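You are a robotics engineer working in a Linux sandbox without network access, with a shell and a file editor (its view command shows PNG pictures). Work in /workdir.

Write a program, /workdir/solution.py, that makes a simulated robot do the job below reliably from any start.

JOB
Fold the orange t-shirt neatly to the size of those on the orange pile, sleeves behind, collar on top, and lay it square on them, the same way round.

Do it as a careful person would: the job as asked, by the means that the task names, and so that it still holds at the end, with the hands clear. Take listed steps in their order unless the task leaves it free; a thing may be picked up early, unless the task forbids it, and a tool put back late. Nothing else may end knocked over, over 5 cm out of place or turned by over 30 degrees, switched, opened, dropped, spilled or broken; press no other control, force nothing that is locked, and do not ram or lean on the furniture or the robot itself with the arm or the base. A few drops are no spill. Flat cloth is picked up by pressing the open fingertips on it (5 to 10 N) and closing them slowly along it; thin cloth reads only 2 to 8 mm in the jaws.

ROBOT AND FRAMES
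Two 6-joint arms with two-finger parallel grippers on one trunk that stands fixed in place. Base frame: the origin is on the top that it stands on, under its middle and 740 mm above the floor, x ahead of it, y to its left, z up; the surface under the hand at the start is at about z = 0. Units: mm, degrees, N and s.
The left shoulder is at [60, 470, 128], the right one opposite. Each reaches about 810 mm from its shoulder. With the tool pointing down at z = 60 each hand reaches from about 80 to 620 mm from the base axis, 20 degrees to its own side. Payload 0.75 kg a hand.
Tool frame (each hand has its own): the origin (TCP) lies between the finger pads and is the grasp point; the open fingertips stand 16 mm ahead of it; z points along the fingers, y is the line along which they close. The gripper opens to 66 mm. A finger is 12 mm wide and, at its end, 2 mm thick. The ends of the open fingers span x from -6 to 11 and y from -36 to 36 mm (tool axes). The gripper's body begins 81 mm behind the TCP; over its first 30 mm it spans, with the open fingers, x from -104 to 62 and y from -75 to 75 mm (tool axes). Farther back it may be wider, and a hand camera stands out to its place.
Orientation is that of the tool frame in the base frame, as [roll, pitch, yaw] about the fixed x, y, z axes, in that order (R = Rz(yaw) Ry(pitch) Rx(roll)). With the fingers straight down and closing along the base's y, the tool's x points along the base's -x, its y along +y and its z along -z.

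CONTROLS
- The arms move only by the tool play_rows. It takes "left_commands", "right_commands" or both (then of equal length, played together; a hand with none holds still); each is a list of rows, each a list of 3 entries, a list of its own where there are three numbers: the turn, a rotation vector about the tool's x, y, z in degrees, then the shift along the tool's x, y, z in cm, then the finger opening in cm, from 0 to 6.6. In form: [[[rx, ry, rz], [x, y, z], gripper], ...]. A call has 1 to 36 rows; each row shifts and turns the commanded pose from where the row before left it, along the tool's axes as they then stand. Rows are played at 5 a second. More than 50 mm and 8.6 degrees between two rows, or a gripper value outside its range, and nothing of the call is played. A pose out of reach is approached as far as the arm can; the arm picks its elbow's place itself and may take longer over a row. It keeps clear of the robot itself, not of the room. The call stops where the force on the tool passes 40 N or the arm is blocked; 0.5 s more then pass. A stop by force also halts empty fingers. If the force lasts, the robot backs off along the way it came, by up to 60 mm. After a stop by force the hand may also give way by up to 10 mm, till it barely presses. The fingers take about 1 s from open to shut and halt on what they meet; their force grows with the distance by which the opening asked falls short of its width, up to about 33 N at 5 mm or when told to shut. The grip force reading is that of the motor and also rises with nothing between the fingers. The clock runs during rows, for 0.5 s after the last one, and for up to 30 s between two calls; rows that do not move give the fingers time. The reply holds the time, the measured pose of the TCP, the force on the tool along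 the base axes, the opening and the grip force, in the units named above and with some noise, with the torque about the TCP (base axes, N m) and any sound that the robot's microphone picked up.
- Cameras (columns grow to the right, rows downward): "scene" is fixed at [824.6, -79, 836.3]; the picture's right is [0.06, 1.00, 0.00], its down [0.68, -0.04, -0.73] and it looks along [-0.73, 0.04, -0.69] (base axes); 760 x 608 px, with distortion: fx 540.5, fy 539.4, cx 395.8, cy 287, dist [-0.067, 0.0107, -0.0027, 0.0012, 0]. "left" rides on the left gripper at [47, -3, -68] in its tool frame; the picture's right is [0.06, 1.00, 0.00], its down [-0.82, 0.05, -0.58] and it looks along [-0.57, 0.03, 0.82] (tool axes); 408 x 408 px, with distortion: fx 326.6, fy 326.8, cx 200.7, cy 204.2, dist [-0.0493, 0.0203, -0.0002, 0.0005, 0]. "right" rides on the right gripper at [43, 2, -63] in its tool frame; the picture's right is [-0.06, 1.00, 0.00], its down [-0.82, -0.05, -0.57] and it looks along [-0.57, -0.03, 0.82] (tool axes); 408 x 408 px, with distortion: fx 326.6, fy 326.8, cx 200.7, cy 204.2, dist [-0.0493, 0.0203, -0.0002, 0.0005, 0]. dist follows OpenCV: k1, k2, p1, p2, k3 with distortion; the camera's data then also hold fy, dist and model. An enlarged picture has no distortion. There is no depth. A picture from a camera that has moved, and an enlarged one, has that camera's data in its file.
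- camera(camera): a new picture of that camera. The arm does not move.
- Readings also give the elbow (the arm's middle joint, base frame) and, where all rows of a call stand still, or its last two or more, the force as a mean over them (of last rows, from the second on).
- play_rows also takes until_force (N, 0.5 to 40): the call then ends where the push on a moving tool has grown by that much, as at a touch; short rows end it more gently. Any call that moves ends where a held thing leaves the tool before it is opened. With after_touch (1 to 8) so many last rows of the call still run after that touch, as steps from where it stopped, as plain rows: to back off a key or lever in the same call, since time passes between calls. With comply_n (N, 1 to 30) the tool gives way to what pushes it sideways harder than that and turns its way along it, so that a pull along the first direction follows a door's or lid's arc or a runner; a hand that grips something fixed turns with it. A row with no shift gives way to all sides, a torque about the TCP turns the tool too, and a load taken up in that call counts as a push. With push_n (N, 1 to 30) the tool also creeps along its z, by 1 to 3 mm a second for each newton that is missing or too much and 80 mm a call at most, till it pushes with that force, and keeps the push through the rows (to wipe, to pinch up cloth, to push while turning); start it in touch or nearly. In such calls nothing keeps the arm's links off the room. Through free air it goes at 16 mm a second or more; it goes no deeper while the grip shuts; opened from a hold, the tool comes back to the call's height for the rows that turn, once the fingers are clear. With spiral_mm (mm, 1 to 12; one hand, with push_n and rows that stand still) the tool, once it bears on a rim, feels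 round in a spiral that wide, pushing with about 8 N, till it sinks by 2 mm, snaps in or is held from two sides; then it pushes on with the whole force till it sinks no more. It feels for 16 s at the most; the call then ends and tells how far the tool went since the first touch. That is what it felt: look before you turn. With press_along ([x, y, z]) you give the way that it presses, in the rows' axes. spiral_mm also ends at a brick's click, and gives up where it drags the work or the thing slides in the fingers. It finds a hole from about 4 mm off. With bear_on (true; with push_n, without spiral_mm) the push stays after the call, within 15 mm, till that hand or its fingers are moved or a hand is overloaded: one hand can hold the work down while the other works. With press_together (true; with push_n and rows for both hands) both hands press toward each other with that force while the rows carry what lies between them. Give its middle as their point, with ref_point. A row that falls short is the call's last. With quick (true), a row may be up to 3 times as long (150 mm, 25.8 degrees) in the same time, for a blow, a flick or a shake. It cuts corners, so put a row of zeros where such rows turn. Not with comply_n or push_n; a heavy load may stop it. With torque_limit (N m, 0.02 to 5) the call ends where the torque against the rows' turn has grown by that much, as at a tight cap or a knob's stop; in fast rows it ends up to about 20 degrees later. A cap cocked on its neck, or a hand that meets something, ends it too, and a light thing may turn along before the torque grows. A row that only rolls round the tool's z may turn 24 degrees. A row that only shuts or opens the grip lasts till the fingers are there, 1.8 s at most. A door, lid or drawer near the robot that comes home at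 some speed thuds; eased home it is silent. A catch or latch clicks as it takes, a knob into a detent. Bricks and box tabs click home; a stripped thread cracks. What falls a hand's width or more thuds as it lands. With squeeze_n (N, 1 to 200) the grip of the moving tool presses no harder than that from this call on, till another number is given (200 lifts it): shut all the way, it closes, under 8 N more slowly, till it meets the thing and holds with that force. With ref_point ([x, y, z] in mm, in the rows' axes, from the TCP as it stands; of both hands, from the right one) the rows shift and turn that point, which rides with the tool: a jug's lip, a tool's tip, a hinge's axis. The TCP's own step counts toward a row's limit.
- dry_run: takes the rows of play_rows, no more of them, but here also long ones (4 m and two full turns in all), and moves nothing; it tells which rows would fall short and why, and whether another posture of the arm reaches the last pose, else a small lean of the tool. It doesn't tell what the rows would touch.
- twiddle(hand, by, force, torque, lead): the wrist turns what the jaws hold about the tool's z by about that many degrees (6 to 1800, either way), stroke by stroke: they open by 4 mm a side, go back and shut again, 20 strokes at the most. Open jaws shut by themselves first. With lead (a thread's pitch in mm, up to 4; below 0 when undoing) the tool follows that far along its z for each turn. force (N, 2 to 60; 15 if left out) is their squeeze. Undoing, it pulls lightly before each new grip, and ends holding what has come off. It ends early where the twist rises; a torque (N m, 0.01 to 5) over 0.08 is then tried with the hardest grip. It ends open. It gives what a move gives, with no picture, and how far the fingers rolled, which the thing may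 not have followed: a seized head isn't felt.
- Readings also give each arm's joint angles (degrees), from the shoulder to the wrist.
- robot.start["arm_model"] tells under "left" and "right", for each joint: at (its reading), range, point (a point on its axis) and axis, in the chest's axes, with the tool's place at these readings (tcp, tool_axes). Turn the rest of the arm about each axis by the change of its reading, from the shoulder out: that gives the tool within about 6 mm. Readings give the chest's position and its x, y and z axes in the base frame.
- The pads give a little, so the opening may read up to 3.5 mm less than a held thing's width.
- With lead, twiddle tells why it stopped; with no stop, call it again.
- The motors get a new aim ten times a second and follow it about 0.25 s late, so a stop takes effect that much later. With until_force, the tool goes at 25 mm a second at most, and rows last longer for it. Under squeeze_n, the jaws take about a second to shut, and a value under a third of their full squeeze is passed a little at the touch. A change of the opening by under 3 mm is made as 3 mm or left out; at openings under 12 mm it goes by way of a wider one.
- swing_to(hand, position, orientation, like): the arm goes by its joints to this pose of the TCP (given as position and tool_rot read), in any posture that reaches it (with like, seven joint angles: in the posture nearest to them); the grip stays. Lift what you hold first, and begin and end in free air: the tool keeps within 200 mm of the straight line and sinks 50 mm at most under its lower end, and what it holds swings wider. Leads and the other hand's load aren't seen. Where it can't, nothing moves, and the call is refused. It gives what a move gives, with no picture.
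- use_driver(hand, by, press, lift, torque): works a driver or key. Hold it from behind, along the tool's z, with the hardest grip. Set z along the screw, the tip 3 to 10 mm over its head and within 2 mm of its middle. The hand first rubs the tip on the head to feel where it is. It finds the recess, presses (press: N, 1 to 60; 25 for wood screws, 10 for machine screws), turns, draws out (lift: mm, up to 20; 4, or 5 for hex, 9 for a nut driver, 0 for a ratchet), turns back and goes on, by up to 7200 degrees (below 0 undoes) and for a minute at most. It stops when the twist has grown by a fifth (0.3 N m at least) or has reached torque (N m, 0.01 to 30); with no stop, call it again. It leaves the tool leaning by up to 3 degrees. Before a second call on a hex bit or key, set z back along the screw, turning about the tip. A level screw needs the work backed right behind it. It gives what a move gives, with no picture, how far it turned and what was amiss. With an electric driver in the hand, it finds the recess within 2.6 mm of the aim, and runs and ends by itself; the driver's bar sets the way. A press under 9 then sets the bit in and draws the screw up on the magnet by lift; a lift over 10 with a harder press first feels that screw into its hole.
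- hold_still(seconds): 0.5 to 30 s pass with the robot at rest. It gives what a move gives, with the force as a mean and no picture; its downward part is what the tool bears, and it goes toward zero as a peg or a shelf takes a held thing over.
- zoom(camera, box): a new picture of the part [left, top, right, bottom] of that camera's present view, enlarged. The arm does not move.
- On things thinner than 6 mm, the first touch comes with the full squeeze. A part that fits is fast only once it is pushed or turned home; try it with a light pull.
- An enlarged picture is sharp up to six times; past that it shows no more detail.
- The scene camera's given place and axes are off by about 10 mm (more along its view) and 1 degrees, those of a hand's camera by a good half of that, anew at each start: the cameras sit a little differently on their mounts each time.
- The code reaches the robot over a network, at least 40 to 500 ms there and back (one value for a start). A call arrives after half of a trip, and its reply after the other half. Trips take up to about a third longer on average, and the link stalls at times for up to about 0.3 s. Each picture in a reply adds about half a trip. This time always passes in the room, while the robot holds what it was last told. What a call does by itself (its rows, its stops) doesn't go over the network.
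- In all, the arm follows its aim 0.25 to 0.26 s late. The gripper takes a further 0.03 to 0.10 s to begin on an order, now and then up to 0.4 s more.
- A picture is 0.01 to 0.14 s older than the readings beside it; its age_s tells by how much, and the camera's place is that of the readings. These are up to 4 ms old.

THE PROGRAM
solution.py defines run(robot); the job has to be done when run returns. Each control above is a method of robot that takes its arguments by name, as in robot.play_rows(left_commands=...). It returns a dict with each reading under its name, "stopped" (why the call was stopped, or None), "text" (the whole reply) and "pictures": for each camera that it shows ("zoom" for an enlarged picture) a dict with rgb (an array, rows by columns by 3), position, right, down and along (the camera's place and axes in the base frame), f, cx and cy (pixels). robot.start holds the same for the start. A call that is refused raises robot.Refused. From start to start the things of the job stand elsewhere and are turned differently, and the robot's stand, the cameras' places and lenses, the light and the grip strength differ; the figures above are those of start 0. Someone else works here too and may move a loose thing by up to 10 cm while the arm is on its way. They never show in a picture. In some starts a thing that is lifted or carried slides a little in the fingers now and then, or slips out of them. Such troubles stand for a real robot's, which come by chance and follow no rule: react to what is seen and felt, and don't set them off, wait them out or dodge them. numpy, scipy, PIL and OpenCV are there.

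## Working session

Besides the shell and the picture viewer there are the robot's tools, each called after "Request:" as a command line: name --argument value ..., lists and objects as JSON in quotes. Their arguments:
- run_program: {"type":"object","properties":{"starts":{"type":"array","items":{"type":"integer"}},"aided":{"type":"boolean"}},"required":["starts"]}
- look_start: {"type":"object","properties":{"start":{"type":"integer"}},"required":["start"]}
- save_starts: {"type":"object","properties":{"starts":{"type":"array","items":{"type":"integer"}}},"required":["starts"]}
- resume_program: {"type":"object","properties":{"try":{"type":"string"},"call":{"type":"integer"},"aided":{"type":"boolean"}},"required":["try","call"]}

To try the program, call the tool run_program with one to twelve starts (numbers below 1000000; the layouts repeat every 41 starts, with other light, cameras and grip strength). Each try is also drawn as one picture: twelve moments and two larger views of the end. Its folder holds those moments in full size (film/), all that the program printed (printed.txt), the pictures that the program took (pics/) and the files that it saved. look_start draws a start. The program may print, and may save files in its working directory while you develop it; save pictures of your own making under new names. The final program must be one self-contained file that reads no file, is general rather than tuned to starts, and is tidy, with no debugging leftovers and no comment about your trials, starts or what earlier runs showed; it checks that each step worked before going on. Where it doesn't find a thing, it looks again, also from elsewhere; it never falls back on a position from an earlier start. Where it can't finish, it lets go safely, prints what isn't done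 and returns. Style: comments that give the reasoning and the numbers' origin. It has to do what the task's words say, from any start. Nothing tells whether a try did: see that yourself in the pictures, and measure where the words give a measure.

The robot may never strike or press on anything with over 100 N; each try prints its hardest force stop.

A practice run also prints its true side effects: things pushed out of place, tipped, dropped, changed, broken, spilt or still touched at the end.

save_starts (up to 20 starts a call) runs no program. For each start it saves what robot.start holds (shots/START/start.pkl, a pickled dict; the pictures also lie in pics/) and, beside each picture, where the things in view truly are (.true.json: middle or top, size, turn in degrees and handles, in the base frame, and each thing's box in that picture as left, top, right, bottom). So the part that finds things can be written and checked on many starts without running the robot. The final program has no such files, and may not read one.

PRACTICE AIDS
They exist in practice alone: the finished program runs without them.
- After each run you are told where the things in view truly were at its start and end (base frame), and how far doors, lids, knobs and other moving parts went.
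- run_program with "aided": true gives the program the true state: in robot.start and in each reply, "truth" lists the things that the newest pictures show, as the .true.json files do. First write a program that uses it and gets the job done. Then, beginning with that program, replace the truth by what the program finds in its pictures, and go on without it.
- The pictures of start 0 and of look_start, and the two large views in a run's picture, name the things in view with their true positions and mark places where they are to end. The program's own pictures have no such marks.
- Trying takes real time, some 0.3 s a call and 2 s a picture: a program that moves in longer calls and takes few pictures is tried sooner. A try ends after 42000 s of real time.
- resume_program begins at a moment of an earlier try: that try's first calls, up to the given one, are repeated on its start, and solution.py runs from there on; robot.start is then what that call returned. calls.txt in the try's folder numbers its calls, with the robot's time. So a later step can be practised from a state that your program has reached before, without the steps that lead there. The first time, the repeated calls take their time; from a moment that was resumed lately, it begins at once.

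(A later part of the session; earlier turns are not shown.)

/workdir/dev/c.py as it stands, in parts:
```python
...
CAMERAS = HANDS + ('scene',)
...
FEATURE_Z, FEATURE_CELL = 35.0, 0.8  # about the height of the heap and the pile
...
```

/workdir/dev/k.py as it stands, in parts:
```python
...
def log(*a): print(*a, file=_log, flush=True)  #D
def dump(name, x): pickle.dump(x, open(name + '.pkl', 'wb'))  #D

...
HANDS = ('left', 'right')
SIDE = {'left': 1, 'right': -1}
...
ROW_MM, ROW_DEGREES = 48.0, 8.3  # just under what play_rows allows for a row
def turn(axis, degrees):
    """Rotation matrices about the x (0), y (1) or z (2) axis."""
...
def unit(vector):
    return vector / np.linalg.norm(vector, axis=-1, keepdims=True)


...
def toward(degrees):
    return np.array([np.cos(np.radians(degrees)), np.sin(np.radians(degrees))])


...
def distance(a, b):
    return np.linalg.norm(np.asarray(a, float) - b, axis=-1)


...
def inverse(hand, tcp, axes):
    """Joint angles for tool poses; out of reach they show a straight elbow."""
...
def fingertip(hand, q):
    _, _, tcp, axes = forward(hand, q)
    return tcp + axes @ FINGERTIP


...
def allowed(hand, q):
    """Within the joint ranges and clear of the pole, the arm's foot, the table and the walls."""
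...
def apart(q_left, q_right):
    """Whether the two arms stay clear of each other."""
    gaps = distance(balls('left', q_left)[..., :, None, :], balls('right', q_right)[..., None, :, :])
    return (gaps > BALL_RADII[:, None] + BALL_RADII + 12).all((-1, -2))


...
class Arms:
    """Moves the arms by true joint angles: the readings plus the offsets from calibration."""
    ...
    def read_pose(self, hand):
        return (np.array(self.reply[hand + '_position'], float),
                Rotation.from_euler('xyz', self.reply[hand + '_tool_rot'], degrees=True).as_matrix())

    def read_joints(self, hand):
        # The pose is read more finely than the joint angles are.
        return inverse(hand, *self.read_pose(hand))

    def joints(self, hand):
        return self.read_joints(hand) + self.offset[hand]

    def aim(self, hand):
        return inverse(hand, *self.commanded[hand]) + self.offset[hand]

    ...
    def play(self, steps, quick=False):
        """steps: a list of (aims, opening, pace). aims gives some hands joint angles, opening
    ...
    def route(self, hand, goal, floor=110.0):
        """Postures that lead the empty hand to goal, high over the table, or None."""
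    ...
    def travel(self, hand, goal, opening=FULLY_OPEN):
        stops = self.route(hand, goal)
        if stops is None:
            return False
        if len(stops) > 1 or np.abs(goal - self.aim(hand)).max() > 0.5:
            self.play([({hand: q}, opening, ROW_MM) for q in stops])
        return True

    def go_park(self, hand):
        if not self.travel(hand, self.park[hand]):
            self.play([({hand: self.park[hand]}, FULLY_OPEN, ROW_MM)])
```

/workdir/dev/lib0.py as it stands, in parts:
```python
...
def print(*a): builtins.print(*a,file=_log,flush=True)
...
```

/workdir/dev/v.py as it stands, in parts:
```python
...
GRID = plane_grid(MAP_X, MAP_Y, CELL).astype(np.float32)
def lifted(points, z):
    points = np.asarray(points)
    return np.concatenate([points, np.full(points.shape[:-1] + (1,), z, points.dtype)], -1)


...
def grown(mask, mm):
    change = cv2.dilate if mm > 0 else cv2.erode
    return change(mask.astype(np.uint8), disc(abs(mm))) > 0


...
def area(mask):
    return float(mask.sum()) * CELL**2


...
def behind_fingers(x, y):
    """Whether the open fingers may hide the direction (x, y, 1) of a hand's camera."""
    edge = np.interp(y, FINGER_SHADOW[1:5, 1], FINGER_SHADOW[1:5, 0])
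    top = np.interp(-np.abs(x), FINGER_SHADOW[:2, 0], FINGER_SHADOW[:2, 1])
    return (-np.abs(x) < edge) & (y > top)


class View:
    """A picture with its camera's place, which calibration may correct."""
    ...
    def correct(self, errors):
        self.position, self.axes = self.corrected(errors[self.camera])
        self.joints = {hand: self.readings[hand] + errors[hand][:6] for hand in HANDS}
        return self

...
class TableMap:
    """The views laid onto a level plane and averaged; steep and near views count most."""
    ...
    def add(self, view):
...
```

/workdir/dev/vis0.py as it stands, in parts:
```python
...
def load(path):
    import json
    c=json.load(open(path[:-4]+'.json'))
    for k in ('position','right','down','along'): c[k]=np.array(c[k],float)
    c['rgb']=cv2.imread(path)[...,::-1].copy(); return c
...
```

```bash
cd /workdir; cat dev/v.py; cat dev/c.py; cat dev/vis0.py
```

```text
# ---------------------------------------------------------------------------
# Pictures and the map of the table
# ---------------------------------------------------------------------------

CELL = 2.0                     # mm a map cell
MAP_X, MAP_Y = (-200.0, 780.0), (-720.0, 720.0)
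CLOTH_Z = 3.0                  # height of cloth that lies flat
# What the left of the open fingers may hide in a hand's picture, in focal lengths from its middle.
FINGER_SHADOW = np.array([[-0.7, -0.19], [-0.35, -0.32], [-0.26, -0.2], [-0.26, 0.0], [-0.44, 0.7], [-0.7, 0.7]])


def plane_grid(x_range, y_range, cell):
    return np.stack(np.meshgrid(np.arange(*x_range, cell), np.arange(*y_range, cell), indexing='ij'), -1)


GRID = plane_grid(MAP_X, MAP_Y, CELL).astype(np.float32)


def lifted(points, z):
    points = np.asarray(points)
    return np.concatenate([points, np.full(points.shape[:-1] + (1,), z, points.dtype)], -1)


def map_value(image, points):
    """A map's values at points of the table, interpolated."""
    cells = (np.asarray(points, float) - (MAP_X[0], MAP_Y[0])) / CELL
    return ndimage.map_coordinates(image, np.moveaxis(cells, -1, 0), order=1, mode='nearest', output=float)


def disc(mm):
    size = 2 * int(round(mm / CELL)) + 1
    return cv2.getStructuringElement(cv2.MORPH_ELLIPSE, (size, size))


def grown(mask, mm):
    change = cv2.dilate if mm > 0 else cv2.erode
    return change(mask.astype(np.uint8), disc(abs(mm))) > 0


def signed_distance(mask):
    """Distance in mm to the mask's outline, below 0 inside."""
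    inside, outside = (cv2.distanceTransform(m.astype(np.uint8), cv2.DIST_L2, 5) for m in (mask, ~mask))
    return CELL * np.where(mask, 0.5 - inside, outside - 0.5)


def polygon_mask(corners):
    cells = (np.asarray(corners) - (MAP_X[0], MAP_Y[0])) / CELL
    mask = np.zeros(GRID.shape[:2], np.uint8)
    return cv2.fillPoly(mask, [np.round(16 * cells[:, ::-1]).astype(np.int32)], 1, shift=4) > 0


def outline(mask):
    """The points of a mask's outline, in order."""
    contours, _ = cv2.findContours(mask.astype(np.uint8), cv2.RETR_EXTERNAL, cv2.CHAIN_APPROX_NONE)
    cells = max(contours, key=len)[:, 0]
    return GRID[cells[:, 1], cells[:, 0]].astype(float)


def area(mask):
    return float(mask.sum()) * CELL**2


def is_orange(rgb):
    """By the ratios of the colours, so that neither light nor shade matters."""
    red, green, blue = np.moveaxis(cv2.GaussianBlur(rgb, (0, 0), 0.8).astype(np.float32), -1, 0)
    return (red - blue > 0.3 * (red + blue) + 5) & (green > 0.4 * red) & (green < 0.88 * red)


def behind_fingers(x, y):
    """Whether the open fingers may hide the direction (x, y, 1) of a hand's camera."""
    edge = np.interp(y, FINGER_SHADOW[1:5, 1], FINGER_SHADOW[1:5, 0])
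    top = np.interp(-np.abs(x), FINGER_SHADOW[:2, 0], FINGER_SHADOW[:2, 1])
    return (-np.abs(x) < edge) & (y > top)


class View:
    """A picture with its camera's place, which calibration may correct."""

    def __init__(self, picture, camera, readings):
        self.rgb, self.camera, self.readings = picture['rgb'], camera, readings
        self.focal = np.array([picture['f'], picture.get('fy', picture['f'])])
        self.middle = np.array([picture['cx'], picture['cy']])
        self.bend = np.array(picture.get('dist', np.zeros(5)), float)
        self.given_position = np.array(picture['position'], float)
        self.given_axes = np.array([picture['right'], picture['down'], picture['along']], float).T
        self.position, self.axes = self.given_position, self.given_axes
        self.joints = dict(readings)

    def corrected(self, errors):
        """The camera's place for its errors: six joint offsets, a turn and a shift on the mount."""
        slip = Rotation.from_rotvec(errors[6:9], degrees=True).as_matrix()
        if self.camera not in HANDS:
            return self.given_position + self.given_axes @ errors[9:], self.given_axes @ slip
        _, _, tcp, axes = forward(self.camera, self.readings[self.camera] + np.array([np.zeros(6), errors[:6]]))
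        change = axes[1] @ axes[0].T
        position = tcp[1] + change @ (self.given_position + self.given_axes @ errors[9:] - tcp[0])
        return position, change @ self.given_axes @ slip

    def correct(self, errors):
        self.position, self.axes = self.corrected(errors[self.camera])
        self.joints = {hand: self.readings[hand] + errors[hand][:6] for hand in HANDS}
        return self

    def pixels(self, points):
        """Where points of the room show; far off the picture for those that cannot show."""
        local = (points - self.position.astype(points.dtype)) @ self.axes.astype(points.dtype)
        depth = np.maximum(local[..., 2], 1)
        x, y = local[..., 0] / depth, local[..., 1] / depth
        k1, k2, p1, p2 = map(float, self.bend[:4])
        r2 = np.minimum(x * x + y * y, 4)
        scale = 1 + k1 * r2 + k2 * r2 * r2
        bent = np.stack([x * scale + 2 * p1 * x * y + p2 * (r2 + 2 * x * x),
                         y * scale + p1 * (r2 + 2 * y * y) + 2 * p2 * x * y], -1)
        return np.where((r2 < 1.5)[..., None], bent * self.focal + self.middle, -1e4).astype(np.float32)

    def sample(self, image, points):
        at = self.pixels(points)
        return cv2.remap(image, at[..., 0], at[..., 1], cv2.INTER_LINEAR)

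    def unhidden(self):
        """1 for the pixels that the robot does not cover, else 0."""
        rows, columns = self.rgb.shape[:2]
        clear = np.zeros((rows, columns), np.uint8)
        clear[2:-2, 2:-2] = 1
        if self.camera in HANDS:
            x, y = np.moveaxis((plane_grid((0, columns), (0, rows), 1) - self.middle) / self.focal, -1, 0)
            clear[behind_fingers(x, y).T] = 0
        parts = [([0, 0, z], POLE_RADIUS - 6) for z in range(90, 560, 12)]
        parts += [([0, 0, z], POLE_FOOT_RADIUS - 8) for z in (30, 60)] + [([0, 0, 620], POLE_HEAD[1])]
        for hand in HANDS:
            elbow = forward(hand, self.joints[hand])[0]
            parts += [(point, ARM_BALL) for point in between(SHOULDER[hand], elbow)]
            parts += [(SHOULDER[hand] - [0, 0, down], 70) for down in (0, 70)]
            if hand != self.camera:
                parts += zip(balls(hand, self.joints[hand]), BALL_RADII + 8)
                parts.append((fingertip(hand, self.joints[hand]), 42))
        for centre, radius in parts:
            centre = np.array(centre, float)
            depth = (centre - self.position) @ self.axes[:, 2]
            at = self.pixels(centre)
            if depth > radius and at[0] > -1e3:
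                cv2.circle(clear, (int(at[0]), int(at[1])), int(self.focal[0] * radius / depth), 0, -1)
        return clear


class TableMap:
    """The views laid onto a level plane and averaged; steep and near views count most."""

    def __init__(self, views=(), z=CLOTH_Z, pile=None):
        self.z, self.pile, self.views = z, pile, []
        self.weight = np.zeros(GRID.shape[:2], np.float32)
        self.sums = np.zeros(GRID.shape[:2] + (4,), np.float32)
        for view in views:
            self.add(view)

    def add(self, view):
        points = lifted(GRID, self.z)
        clear = view.unhidden()
        if self.pile is not None:
            box = view.pixels(self.pile.box(margin=3))
            if box.min() > -1e3:
                cv2.fillConvexPoly(clear, cv2.convexHull(box.astype(np.int32)), 0)
        reach = distance(points, view.position).astype(np.float32)
        weight = (view.sample(clear.astype(np.float32), points) > 0.99) * (
            (view.position[2] - self.z) / reach)**8 * (400 / reach)**2
        layers = np.dstack([view.rgb, is_orange(view.rgb)]).astype(np.float32)
        self.weight += weight
        self.sums += weight[..., None] * view.sample(layers, points)
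        self.views.append(view)

    @property
    def known(self):
        return self.weight > 0.01

    @property
    def colour(self):
        return self.sums[..., :3] / np.maximum(self.weight, 1e-9)[..., None]

    @property
    def orange(self):
        return self.known & (self.sums[..., 3] > 0.5 * self.weight)

    def far_edge(self):
        """The x at which the light table top ends, at the dark floor or at a dark back rail."""
        grey = np.where(self.known & ~grown(self.orange, 25), self.colour.mean(-1), np.nan)
        grey = grey[:, np.abs(GRID[0, :, 1]) < 340]
        step = int(16 / CELL)
        ratios = grey[step:] / grey[:-step]
        seen = np.isfinite(ratios).sum(1)
        drops = ((ratios < 0.82).sum(1) > 0.5 * seen) & (seen > 30) & (GRID[step:, 0, 0] > 160)
        return float(GRID[step:, 0, 0][drops][0]) if drops.any() else None


# ---------------------------------------------------------------------------
# Calibration: the joint readings are off by some degrees, the cameras sit loosely on their mounts
# ---------------------------------------------------------------------------

CAMERAS = HANDS + ('scene',)
# How large the errors are likely to be: joint offsets and turn on the mount in degrees,
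# shift on the mount in mm (most along the view).
ERROR_SIZES = {'left': np.array([1.5, 0.5, 0.5, 3, 1.5, 2.5, 0.4, 0.4, 0.4, 3, 3, 8]),
               'scene': np.array([0, 0, 0, 0, 0, 0, 0.7, 0.7, 0.7, 6, 6, 14])}
ERROR_SIZES['right'] = ERROR_SIZES['left']
FEATURE_Z, FEATURE_CELL = 35.0, 0.8  # about the height of the heap and the pile


def cloth_features(view, centre):
    """Spots of the cloth's mottle and creases round centre: rough place, ray (camera axes), look."""
    points = lifted(plane_grid((-170, 170), (-170, 170), FEATURE_CELL) + centre, FEATURE_Z)
    # Seen as from above, the same spot looks alike from any side.
    image = view.sample(view.rgb, points)
    cloth = cv2.morphologyEx(is_orange(image).astype(np.uint8), cv2.MORPH_CLOSE, np.ones((41, 41)))
    cloth &= cv2.erode(view.sample(view.unhidden(), points), np.ones((21, 21)))
    if cloth.sum() < 5000:
        return None
    grey = cv2.cvtColor(image, cv2.COLOR_RGB2GRAY)
    sift = cv2.SIFT_create(contrastThreshold=0.008)
    spots = list({spot.pt: spot for spot in sift.detect(grey, cloth) if spot.size > 3.5}.values())
    if len(spots) < 8:
        return None
    for spot in spots:
        spot.angle = 0
    spots, looks = sift.compute(grey, spots)
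    places = lifted(points[0, 0, :2] + FEATURE_CELL * np.array([spot.pt[::-1] for spot in spots]), FEATURE_Z)
    return places, unit(places - view.position) @ view.axes, np.sqrt(looks / looks.sum(1, keepdims=True))


def matched_rays(views, centres):
    """Pairs of rays to the same spot: the two views' numbers and the two rays."""
    pairs = []
    for centre in centres:
        features = [(i, found) for i, view in enumerate(views) if (found := cloth_features(view, centre))]
        for n, (i, (places_i, rays_i, looks_i)) in enumerate(features):
            for j, (places_j, rays_j, looks_j) in features[:n]:
                unlike = 2 - 2 * looks_i @ looks_j.T
                unlike[distance(places_i[:, None], places_j) > 80] = 9
                best, ranked = unlike.argmin(1), np.sort(unlike, 1)
                sure = np.nonzero((ranked[:, 0] < np.minimum(0.55 * ranked[:, 1], 0.25))
                                  & (unlike.argmin(0)[best] == np.arange(len(best))))[0]
                if len(sure) >= 6:
                    pairs += [(i, j, rays_i[k], rays_j[best[k]]) for k in sure[::1 + len(sure) // 50]]
    return [np.array(column) for column in zip(*pairs)]


def ray_gaps(poses, first, second, rays_first, rays_second):
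    """By how many mm each pair of rays misses, and where it comes closest."""
    positions, axes = (np.array(part) for part in zip(*poses))
    a = np.einsum('nij,nj->ni', axes[first], rays_first)
    b = np.einsum('nij,nj->ni', axes[second], rays_second)
    across, base = np.cross(a, b), positions[second] - positions[first]
    sine = np.linalg.norm(across, axis=1) + 1e-6
    along = (np.cross(base, b) * across).sum(1) / sine**2
    return (base * across).sum(1) / sine, positions[first] + along[:, None] * a


def fit_errors(views, pairs):
    """The cameras' errors that make the rays meet, and the gaps that remain."""
    def unpack(sizes):
        return {camera: ERROR_SIZES[camera] * part for camera, part in zip(CAMERAS, sizes.reshape(3, 12))}

    def gaps(sizes):
        errors = unpack(sizes)
        return ray_gaps([view.corrected(errors[view.camera]) for view in views], *pairs)[0]

    def misfit(sizes, tolerance):
        # False matches must not pull, so large gaps count less and less.
        gap = gaps(sizes) / tolerance
        return np.r_[0.5 * tolerance * np.sign(gap) * np.sqrt(np.log1p(gap**2)), sizes]

    sizes = np.zeros(36)
    for tolerance in (10, 3, 1):
        sizes = least_squares(misfit, sizes, args=(tolerance,), max_nfev=12).x
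    return unpack(sizes), np.abs(gaps(sizes))
import numpy as np, cv2
def project(c,P):
    P=np.asarray(P,float); d=P-c['position']
    z=d@c['along']; x=d@c['right']/z; y=d@c['down']/z
    r2=x*x+y*y; ok=(z>1)&(r2<1.5)
    if 'dist' in c:
        k1,k2,p1,p2,k3=c['dist']; k=1+k1*r2+k2*r2*r2
        x,y=x*k+2*p1*x*y+p2*(r2+2*x*x),y*k+p1*(r2+2*y*y)+2*p2*x*y
    return np.stack([np.where(ok,c['f']*x+c['cx'],-1e4),np.where(ok,c.get('fy',c['f'])*y+c['cy'],-1e4)],-1)
def top(c,z=0,x=(-200,900),y=(-800,800),s=2.):
    X,Y=np.meshgrid(np.arange(x[1],x[0],-s),np.arange(y[1],y[0],-s),indexing='ij')
    uv=project(c,np.stack([X,Y,np.full_like(X,z)],-1)).astype(np.float32)
    return cv2.remap(c['rgb'],uv[...,0],uv[...,1],cv2.INTER_LINEAR)
def grid(im,x=(-200,900),y=(-800,800),s=2.,step=100,lab=True):
    im=im.copy(); o=im.copy()
    for v in range(int(np.ceil(x[0]/step))*step,int(x[1])+1,step):
        r=int((x[1]-v)/s); cv2.line(o,(0,r),(im.shape[1],r),(0,0,255),1)
    for v in range(int(np.ceil(y[0]/step))*step,int(y[1])+1,step):
        r=int((y[1]-v)/s); cv2.line(o,(r,0),(r,im.shape[0]),(0,0,255),1)
    im=cv2.addWeighted(im,.75,o,.25,0)
    if lab:
        for v in range(int(np.ceil(x[0]/step))*step,int(x[1])+1,step): cv2.putText(im,str(v),(0,int((x[1]-v)/s)),0,.35,(255,0,0),1)
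        for v in range(int(np.ceil(y[0]/step))*step,int(y[1])+1,step): cv2.putText(im,str(v),(int((y[1]-v)/s),10),0,.35,(255,0,0),1)
    return im
def load(path):
    import json
    c=json.load(open(path[:-4]+'.json'))
    for k in ('position','right','down','along'): c[k]=np.array(c[k],float)
    c['rgb']=cv2.imread(path)[...,::-1].copy(); return c
def save(path,im): cv2.imwrite(path,im[...,::-1])
def tile(ims,n):
    h=max(i.shape[0] for i in ims); w=max(i.shape[1] for i in ims)
    M=np.zeros(((len(ims)+n-1)//n*h,n*w,3),np.uint8)
    for k,i in enumerate(ims): M[k//n*h:k//n*h+i.shape[0],k%n*w:k%n*w+i.shape[1]]=i
    return M
```

```bash
cd /workdir; cat dev/t.py; cat dev/e4.py; cat dev/e3.py; ls runs/007_start18 runs/007_start18/pics; cat runs/007_start18/calls.txt | head -20; python -c "
import pickle
s=pickle.load(open('shots/18/start.pkl','rb'))
print(s.keys()); print(s['text'][:1500]); print(s['pictures']['left'].keys())
"; cat shots/18/pics/*scene.true.json
```

```text
exec(open('k.py').read()+open('v.py').read()+open('c.py').read())
import sys
rng=np.random.default_rng(0)
for st in (17,18,33,19):
    D=pickle.load(open(f'../runs/007_start{st}/calib.pkl','rb')); T=D[-1]['truth']; cs=[np.array(t['centre'][:2]) for t in T[:2]]
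    park={h:posture(h,np.array([300,440.*SIDE[h],264]),0.) for h in HANDS}
    V=[View(d['c'],d['h'],{**park,**({d['h']:inverse(d['h'],*d['p'])} if 'p' in d else {})}) for d in D]
    t=time.time(); P=matched_rays(V,cs); t1=time.time(); E,g=fit_errors(V,P); print(st,len(g),'gap',np.median(g).round(2),(g<1.5).mean().round(2),'time',round(t1-t,1),round(time.time()-t1,1))
    for h in CAMERAS: print('  ',E[h])
    pts={h:np.array([posture(h,np.array([x,y*SIDE[h],0.]),yw,True) for x,y,yw in [(200,100,0),(450,100,0),(300,300,0),(300,0,-60*SIDE[h]),(400,-50,-60*SIDE[h]),(150,200,-90*SIDE[h])]]) for h in HANDS}
    for n in (6,9):
      for k in range(3):
        sub=[V[-1]]
        for h in HANDS: c=[v for v in V if v.camera==h]; sub+=[c[i] for i in rng.permutation(len(c))[:n]]
        P=matched_rays(sub,cs); E2,g=fit_errors(sub,P)
        print('   n',n,len(g),[np.abs(fingertip(h,pts[h]+E2[h][:6])-fingertip(h,pts[h]+E[h][:6])).max(0) for h in HANDS],'mount',[E2[h][9:]-E[h][9:] for h in HANDS])
    pickle.dump(E,open(f'/tmp/E{st}.pkl','wb'))
def aim_pose(h,T,rng):
    for _ in range(20000):
        d=rng.uniform(230,560); az=rng.uniform(-180,180); tilt=rng.uniform(0,45)
        A=down(rng.uniform(-180,180),tilt,az)
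        R=A@Ry(34.8); c=T+rng.normal(0,25,3)*[1,1,0]-d*A[:,2]; p=c-R@CAM_P
        q=ik(h,p,R)
        if margin(q)<6 or q[4]<25 or q[2]<30 or abs(q[3])>80 or p[2]<170 or abs(elbow(h,q)[1])>500 or abs(p[1])>430: continue
        w=p-199*R[:,2]
        if min(w[0],p[0])<170 or abs(w[1])>470: continue
        return q
def run(robot):
    b=Bot(robot); rng=np.random.default_rng(1); T=robot.start['truth']; data=[]
    park={h:ik(h,[300,s*440,280],down(0)) for h,s in zip(H,(1,-1))}
    jmove(b,park)
    heap=np.array(T[0]['centre']); pile=np.array(T[1]['centre'])
    for h in H:
        for k in range(22):
            tg=heap if k%3 else (heap+pile)/2
            if k%6==0 and np.linalg.norm(pile[:2]-SH[h][:2])<600: tg=pile
            q=aim_pose(h,tg,rng)
            if q is None: continue
            q0=joints(b.last,h); 
            if min(fk(h,q0+(q-q0)*t)[0][2] for t in np.linspace(0,1,15))<130: continue
            jmove(b,{h:q}); b.path({h:[(None,None,None)]*2}); b.show('v',[h])
            c=b.pic(h); z=robot.zoom(camera=h,box=[102,60,306,264])['pictures']['zoom']
            data.append(dict(h=h,q=joints(b.last,h),q0=q0,p=b.pose(h),c=c,z=z))
        jmove(b,{h:park[h]})
    data.append(dict(h='scene',c=b.pic('scene'),truth=T))
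    pickle.dump(data,open('calib.pkl','wb'))
def orange(rgb):
    f=cv2.GaussianBlur(rgb,(0,0),1.0).astype(np.float32); r,g,b=f[...,0],f[...,1],f[...,2]
    return ((r-b)>0.36*(r+b)+6)&(g>0.42*r)&(g<0.82*r)
def rays(c,uv):
    uv=np.asarray(uv,np.float64).reshape(-1,1,2)
    K=np.array([[c['f'],0,c['cx']],[0,c.get('fy',c['f']),c['cy']],[0,0,1]])
    n=cv2.undistortPoints(uv,K,np.array(c.get('dist',np.zeros(5)),float))[:,0]
    return n[:,:1]*c['right']+n[:,1:]*c['down']+c['along']
def tip_bearing(c,xy):
    m=orange(c['rgb']).astype(np.uint8); m=cv2.morphologyEx(m,cv2.MORPH_OPEN,np.ones((3,3)))
    n,lab,st,_=cv2.connectedComponentsWithStats(m)
    o=c['position']; a=np.r_[xy-o[:2],0]; D=np.linalg.norm(a); a/=D; s=np.array([-a[1],a[0],0])
    best=None
    for k in range(1,n):
        if st[k,4]<200: continue
        v,u=np.nonzero(lab==k); d=rays(c,np.c_[u,v]); P=o+d*(D/(d@a))[:,None]
        lat=(P-o)@s; keep=np.abs(lat)<170
        if keep.sum()<100: continue
        P=P[keep]
        if best is None or P[:,2].max()>best[:,2].max(): best=P
    z=best[:,2].min(); band=best[best[:,2]<z+25]
    return o,band.mean(0),z
def other(h): return 'left' if h=='right' else 'right'
def regrasp(b,hold):
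    h=other(hold); top=b.pose(hold)[0]; xy=top[:2].copy(); a=radial(h,xy); u=np.array([np.cos(np.radians(a)),np.sin(np.radians(a)),0])
    c=b.pic(h); o1,p1,z=tip_bearing(c,xy); print('view1',p1.round(),z,b.shirt())
    a2=a+(25 if h=='left' else -25)*-1
    R=down(a2,60); u2=np.array([np.cos(np.radians(a2)),np.sin(np.radians(a2)),0])
    b.go(h,np.r_[p1[:2],max(z,70)+30]-110*u2,R); b.show('pre',[h])
    c2=b.pic(h); o2,p2,z2=tip_bearing(c2,p1[:2])
    A=np.c_[(p1-o1)[:2],-(p2-o2)[:2]]; t=np.linalg.solve(A,(o2-o1)[:2]); q=(o1+t[0]*(p1-o1))[:2]
    _,p3,z3=tip_bearing(c2,q); print('view2',p2.round(),z2,'cross',q.round(),p3.round(),z3,b.shirt())
    T=np.r_[p3[:2],z3+22]
    b.path({h:[(T-60*u2,R,None),(T+12*R[:,2],R,None)]}); b.pic(h)
    b.go(h,g=0); b.show('shut',[h])
def hang(h): p=np.array([290,90 if h=='left' else -90,700.]); return p,easy(h,p),None
def watch(h):
    xy=hang(other(h))[0]; a=radial(h,xy); u=np.array([np.cos(np.radians(a)),np.sin(np.radians(a)),0])
    return np.r_[xy[:2],220]-200*u,down(a,56),6.6
def swap(b,hold):
    h=other(hold); sg=1 if h=='left' else -1
    p=np.array([300,sg*170,480.]); q=np.array([300,-sg*170,480.])
    b.path({h:[(p,easy(h,p,0,60),None)],hold:[(q,easy(hold,q,0,60),None)]}); b.pic('scene'); print(b.shirt())
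    b.go(hold,g=6.6)
    w=watch(hold); q2=np.array([260,-sg*300,400.])
    b.path({h:[(p+[0,0,100],easy(h,p+[0,0,100]),None),hang(h)],hold:[(q2,easy(hold,q2,0,40),None),w]}); b.show('swapped')
def run(robot):
    b=Bot(robot); t=b.shirt()
    b.both(([330,330,280],down(-20),None),([330,-330,280],down(20),None))
    xy=np.array(t['corners'][0][:2]); d=np.array(t['centre'][:2])-xy; d/=np.linalg.norm(d); xy=xy+12*d
    h='right' if xy[1]<0 else 'left'
    yaw=np.degrees(np.arctan2(d[1],d[0])); a=radial(h,xy); yaw=a+(yaw-a+90)%180-90
    b.go(h,[*xy,100],down(yaw)); b.pic(h); b.go(h,[*xy,12],down(yaw)); b.go(h,g=0); b.show('shut',[h])
    p=np.array([300,xy[1]/2,260.]); o=other(h)
    b.path({h:[(p,easy(h,p),None),hang(h)],o:[(None,None,None),(None,None,None)]}); b.path({o:[watch(o)]}); b.show('lift')
    for k in range(3):
        regrasp(b,h)
        if k<2: swap(b,h); h=other(h)
    p=np.array([330,250,480.]); q=p*[1,-1,1]
    b.both((p,easy('left',p,0,40),None),(q,easy('right',q,0,40),None)); b.pic('scene'); print(b.shirt()); b.show('end')
runs/007_start18:
calib.pkl
calls.txt
film
film.png
log.txt
pics
printed.txt
solution.py

runs/007_start18/pics:
000_left.json
000_left.png
000_right.json
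000_right.png
000_scene.json
000_scene.png
005_left.json
005_left.png
006_zoom.json
006_zoom.png
010_left.json
010_left.png
011_zoom.json
011_zoom.png
015_left.json
015_left.png
016_zoom.json
016_zoom.png
020_left.json
020_left.png
021_zoom.json
021_zoom.png
025_left.json
025_left.png
026_zoom.json
026_zoom.png
030_left.json
030_left.png
031_zoom.json
031_zoom.png
035_left.json
035_left.png
036_zoom.json
036_zoom.png
040_left.json
040_left.png
041_zoom.json
041_zoom.png
045_left.json
045_left.png
046_zoom.json
046_zoom.png
049_left.json
049_left.png
050_zoom.json
050_zoom.png
054_left.json
054_left.png
055_zoom.json
055_zoom.png
059_left.json
059_left.png
060_zoom.json
060_zoom.png
064_left.json
064_left.png
065_zoom.json
065_zoom.png
069_left.json
069_left.png
070_zoom.json
070_zoom.png
074_left.json
074_left.png
075_zoom.json
075_zoom.png
079_left.json
079_left.png
080_zoom.json
080_zoom.png
084_left.json
084_left.png
085_zoom.json
085_zoom.png
088_left.json
088_left.png
089_zoom.json
089_zoom.png
093_left.json
093_left.png
094_zoom.json
094_zoom.png
097_left.json
097_left.png
098_zoom.json
098_zoom.png
102_left.json
102_left.png
103_zoom.json
103_zoom.png
107_left.json
107_left.png
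108_zoom.json
108_zoom.png
113_right.json
113_right.png
114_zoom.json
114_zoom.png
117_right.json
117_right.png
118_zoom.json
118_zoom.png
122_right.json
122_right.png
123_zoom.json
123_zoom.png
126_right.json
126_right.png
127_zoom.json
127_zoom.png
130_right.json
130_right.png
131_zoom.json
131_zoom.png
135_right.json
135_right.png
136_zoom.json
136_zoom.png
141_right.json
141_right.png
142_zoom.json
142_zoom.png
147_right.json
147_right.png
148_zoom.json
148_zoom.png
151_right.json
151_right.png
152_zoom.json
152_zoom.png
155_right.json
155_right.png
156_zoom.json
156_zoom.png
160_right.json
160_right.png
161_zoom.json
161_zoom.png
164_right.json
164_right.png
165_zoom.json
165_zoom.png
168_right.json
168_right.png
169_zoom.json
169_zoom.png
173_right.json
173_right.png
174_zoom.json
174_zoom.png
179_right.json
179_right.png
180_zoom.json
180_zoom.png
183_right.json
183_right.png
184_zoom.json
184_zoom.png
188_right.json
188_right.png
189_zoom.json
189_zoom.png
192_right.json
192_right.png
193_zoom.json
193_zoom.png
197_right.json
197_right.png
198_zoom.json
198_zoom.png
201_right.json
201_right.png
202_zoom.json
202_zoom.png
205_right.json
205_right.png
206_zoom.json
206_zoom.png
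211_right.json
211_right.png
212_zoom.json
212_zoom.png
214_scene.json
214_scene.png
1 2.6 s play_rows
2 7.3 s play_rows
3 8.4 s play_rows
4 8.7 s camera
5 9.0 s zoom
6 14.0 s play_rows
7 15.1 s play_rows
8 15.3 s camera
9 15.6 s zoom
10 20.7 s play_rows
11 21.8 s play_rows
12 22.0 s camera
13 22.3 s zoom
14 28.9 s play_rows
15 30.1 s play_rows
16 30.3 s camera
17 30.6 s zoom
18 37.8 s play_rows
19 38.9 s play_rows
20 39.1 s camera
dict_keys(['stopped', 'text', 'clock', 'left_position', 'left_tool_rot', 'left_force', 'left_wrist_torque', 'left_width', 'left_finger_force', 'left_joint angles', 'left_elbow', 'right_position', 'right_tool_rot', 'right_force', 'right_wrist_torque', 'right_width', 'right_finger_force', 'right_joint angles', 'right_elbow', 'chest position', 'chest axes', 'pictures', 'arm_model'])
clock: 0.0
left_position: [308.7, 172.7, 288.5]
left_tool_rot: [179.1, -0.8, 179.8]
left_force: [0.8, 0.1, -0.4]
left_wrist_torque: [-0.01, -0.05, 0.02]
left_width: 65.9
left_finger_force: 0.1
left_joint angles: [50.1, 8.0, 0.0, 68.3, 0.1, 104.9, 49.8]
left_elbow: [124.1, 393.1, 417.1]
right_position: [330.6, -118.9, 229.4]
right_tool_rot: [-179.1, -0.8, -179.5]
right_force: [-0.2, 0.0, 0.4]
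right_wrist_torque: [-0.01, 0.0, -0.01]
right_width: 65.9
right_finger_force: 0.1
right_joint angles: [52.3, 18.0, 0.0, 65.4, 0.1, 97.8, 51.8]
right_elbow: [152.2, -351.9, 395.2]
chest position: [0.2, -0.1, 127.9]
chest axes: [[1.0, 0.0004, 0.0], [-0.0004, 1.0, 0.0], [0.0, 0.0, 1.0]]
dict_keys(['position', 'right', 'down', 'along', 'f', 'cx', 'cy', 'fy', 'dist', 'model', 'age_s', 'rgb'])
{"time_s": 0.0, "things": [{"name": "orange t-shirt", "centre": [292.0, 37.0, 28.0], "corners": [[205.0, 129.0, 7.0], [248.0, -52.0, 38.0], [344.0, -71.0, 13.0], [351.0, 133.0, 11.0]], "top_z": 73.0, "own_corners": [[343.0, -4.0, 2.0], [352.0, 87.0, 2.0], [335.0, 124.0, 1.0], [299.0, -56.0, 1.0]], "lies_open": 0.21, "neck": [209.0, 96.0, 2.0], "box": [334, 359, 501, 475]}, {"name": "folded orange t-shirt", "centre": [330.0, 406.0, 31.0], "size": [189.0, 229.0, 21.0], "yaw": 88.0, "tilt": 0, "foot_top_z": [21.0, 42.0], "box": [633, 397, 793, 559]}, {"name": "folded orange t-shirt", "centre": [332.0, 416.0, 10.0], "size": [189.0, 229.0, 21.0], "yaw": 85.0, "tilt": 0, "foot_top_z": [-2.0, 22.0], "box": [638, 442, 790, 575]}]}
```

View /workdir/start0/pics/000_scene.png

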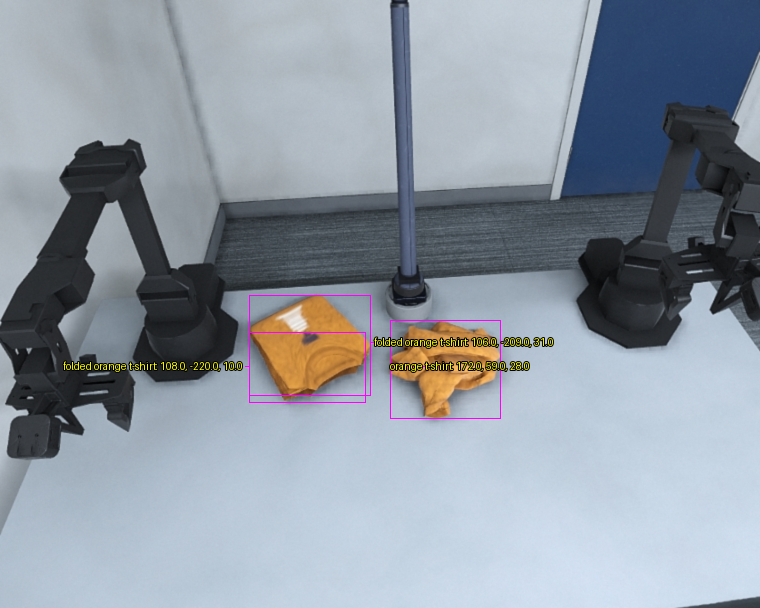

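```bash
cd /workdir; cat > dev/y.py <<'EOF'


# ---------------------------------------------------------------------------
# Looking
# ---------------------------------------------------------------------------

class Outlooks:
    """Many postures in which a hand's camera looks down at the table."""

    def __init__(self, hand, arms, picture):
        tcp, axes = arms.read_pose(hand)
        view = View(picture, hand, {})
        mount, mount_axes = (view.position - tcp) @ axes, axes.T @ view.axes
        x, y, z, bearing, slant, roll = np.random.default_rng(0).uniform(
            (40, -200, 270, 0, 0, 0), (680, 480, 600, 360, 42, 360), (24000, 6)).T
        places = np.c_[x, SIDE[hand] * y, z]
        camera_axes = turn(2, bearing) @ turn(1, 180 - slant) @ turn(2, roll)
        tool = camera_axes @ mount_axes.T
        q = inverse(hand, places - tool @ mount, tool)
        good = np.nonzero((q[:, 2] > 34) & (q[:, 4] > 22) & (np.abs(q[:, 3]) < 85) & (np.abs(q[:, 5]) < 150))[0]
        good = good[allowed(hand, q[good]) & (fingertip(hand, q[good])[:, 2] > 180)]
        self.joints, self.places, self.axes = q[good], places[good], camera_axes[good]

    def quality(self, points):
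        """How well each posture shows each point: 0 where hidden, up to 1 from straight above."""
        rays = points - self.places[:, None]
        x, y, depth = np.moveaxis(rays @ self.axes, -1, 0)
        x, y = x / np.maximum(depth, 1), y / np.maximum(depth, 1)
        # The picture spans 0.62 focal lengths to each side; the rest is left for the pose's errors.
        shown = (np.maximum(np.abs(x), np.abs(y)) < 0.56) & ~behind_fingers(1.15 * x, y + 0.04)
        return shown * (-unit(rays)[..., 2])**2


class Eyes:
    def __init__(self, robot, arms):
        self.robot, self.arms = robot, arms
        self.errors = {camera: np.zeros(12) for camera in CAMERAS}
        self.outlooks = {hand: Outlooks(hand, arms, robot.start['pictures'][hand]) for hand in HANDS}

    def take(self, camera):
        readings = {hand: self.arms.read_joints(hand) for hand in HANDS}
        return View(self.robot.camera(camera=camera)['pictures'][camera], camera, readings).correct(self.errors)

    def take_from(self, hand, q):
        """A picture from this posture, or None if the arm cannot get there."""
        if self.arms.route(hand, q) is None:
            self.arms.go_park(other(hand))
        if not self.arms.travel(hand, q):
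            return None
        # The picture is up to 0.14 s older than the camera's place, so the arm has to be at rest.
        self.arms.play([({hand: q}, None, ROW_MM)])
        return self.take(hand)

    def ranked_outlooks(self, points, hands=HANDS):
        """(score, hand, posture), best first; a short way there counts a little."""
        points = points[::1 + len(points) // 120]
        found = []
        for hand in hands:
            outlooks = self.outlooks[hand]
            shown = outlooks.quality(points).mean(1)
            scores = shown * (1 - np.abs(outlooks.joints - self.arms.aim(hand)).max(1) / 1500)
            found += [(scores[i], hand, outlooks.joints[i]) for i in np.argsort(-scores)[:6] if shown[i] > 0]
        return sorted(found, key=lambda entry: -entry[0])

    def view_of(self, points, hands=HANDS):
        """A new picture that shows as much of these points as one picture can, or None."""
        for _, hand, q in self.ranked_outlooks(points, hands):
            if view := self.take_from(hand, q):
                return view
        return None

    def fill(self, table, wanted, most):
        """Adds views to the map until the cells that wanted(table) asks for are seen well."""
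        for _ in range(most):
            missing = grown(wanted(table) & ~table.well_seen, -4)
            if area(missing) < 200:
                break
            view = self.view_of(lifted(GRID[missing], table.z))
            if view is None:
                break
            table.add(view)
            if area(missing & table.well_seen) < 0.1 * area(missing):
                break
        return table

    def varied_views(self, hand, centres, count, seed):
        """Views of the cloth from postures as unlike each other as can be, which tells the errors apart."""
        outlooks = self.outlooks[hand]
        ring = np.array([70 * toward(angle) for angle in range(0, 360, 45)])
        shown = [(outlooks.quality(lifted(centre + ring, FEATURE_Z)) > 0.45).all(1)
                 & (distance(outlooks.places, lifted(centre, FEATURE_Z)) < 520) for centre in centres]
        candidates = outlooks.joints[np.any(shown, 0)]
        if not len(candidates):
            return []
        scaled = candidates / (candidates.std(0) + 5)
        chosen = [seed % len(candidates)]
        while len(chosen) < count:
            chosen.append(int(np.argmax(distance(scaled[:, None], scaled[chosen]).min(1))))
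        views = []
        while chosen:
            nearest = min(chosen, key=lambda i: np.abs(candidates[i] - self.arms.aim(hand)).max())
            chosen.remove(nearest)
            views.append(self.take_from(hand, candidates[nearest]))
        self.arms.go_park(hand)
        return [view for view in views if view]


def other(hand):
    return HANDS[hand == 'left']
EOF
python - <<'EOF'
import re
s=open('/workdir/dev/v.py').read()
s=s.replace('''    @property
    def colour(self):''','''    @property
    def well_seen(self):
        """Seen from less than about 40 degrees off the vertical."""
        return self.weight > 0.06

    @property
    def colour(self):''')
open('/workdir/dev/v.py','w').write(s)
EOF
cat > dev/e5.py <<'EOF'


def run(robot):
    arms = Arms(robot); eyes = Eyes(robot, arms)
    T = robot.start['truth']
    try:
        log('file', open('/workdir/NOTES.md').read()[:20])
    except Exception as e:
        log('no file', e)
    for h in HANDS: arms.go_park(h)
    table = TableMap([eyes.take('scene')], z=20.0)
    x, y = GRID[..., 0], GRID[..., 1]
    region = (x > 0) & (x < 700) & (np.abs(y) < 520) & (np.hypot(x - 60, np.abs(y) - 470) > 150) & (np.hypot(x, y) > 80)
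    eyes.fill(table, lambda t: region | grown(t.orange, 30), 8)
    survey = table.views
    log('survey', len(survey), arms.reply['clock'])
    centres = [np.array(t['centre'][:2]) for t in arms.reply.get('truth', T) if 'corners' in t or t['centre'][2] > 20]
    log(centres)
    views = []
    for h in HANDS:
        arms.go_park(other(h))
        views += eyes.varied_views(h, centres, 9, 0)
    views.append(eyes.take('scene'))
    log('views', len(views), arms.reply['clock'])
    dump('views', dict(survey=[v.__dict__ for v in survey], views=[v.__dict__ for v in views], truth=T))
EOF
cat > dev/build.sh <<'EOF'
#!/bin/bash
# usage: build.sh files...   (concatenates into solution.py)
cd /workdir/dev; cat "$@" > ../solution.py; python -m py_compile ../solution.py && wc -l ../solution.py
EOF
chmod +x dev/build.sh; dev/build.sh k.py v.py c.py y.py e5.py
cd dev; python - <<'EOF'
exec(open('../solution.py').read())
class R: pass
r=R(); r.start=pickle.load(open('../shots/18/start.pkl','rb'))
t=time.time(); arms=Arms(r); eyes=Eyes(r,arms); print(time.time()-t,[len(o.joints) for o in eyes.outlooks.values()])
x, y = GRID[..., 0], GRID[..., 1]
region = (x > 0) & (x < 700) & (np.abs(y) < 520)
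t=time.time(); print(eyes.ranked_outlooks(lifted(GRID[region],3.))[:3],time.time()-t)
EOF
```

```text
680 ../solution.py
0.07728934288024902 [3300, 3300]
[(np.float64(0.30615789088836376), 'right', array([ 51.2,  -8.2,  44.4,  24.7, 114.9, 117.9])), (np.float64(0.29912228526981854), 'right', array([ 10.6, -15.5,  68.7,  53.2, 106.1, 106.3])), (np.float64(0.2926351353506193), 'left', array([ -72.8,  -13.8,   57.9,    1.7,   93.4, -138.7]))] 0.08086657524108887
```

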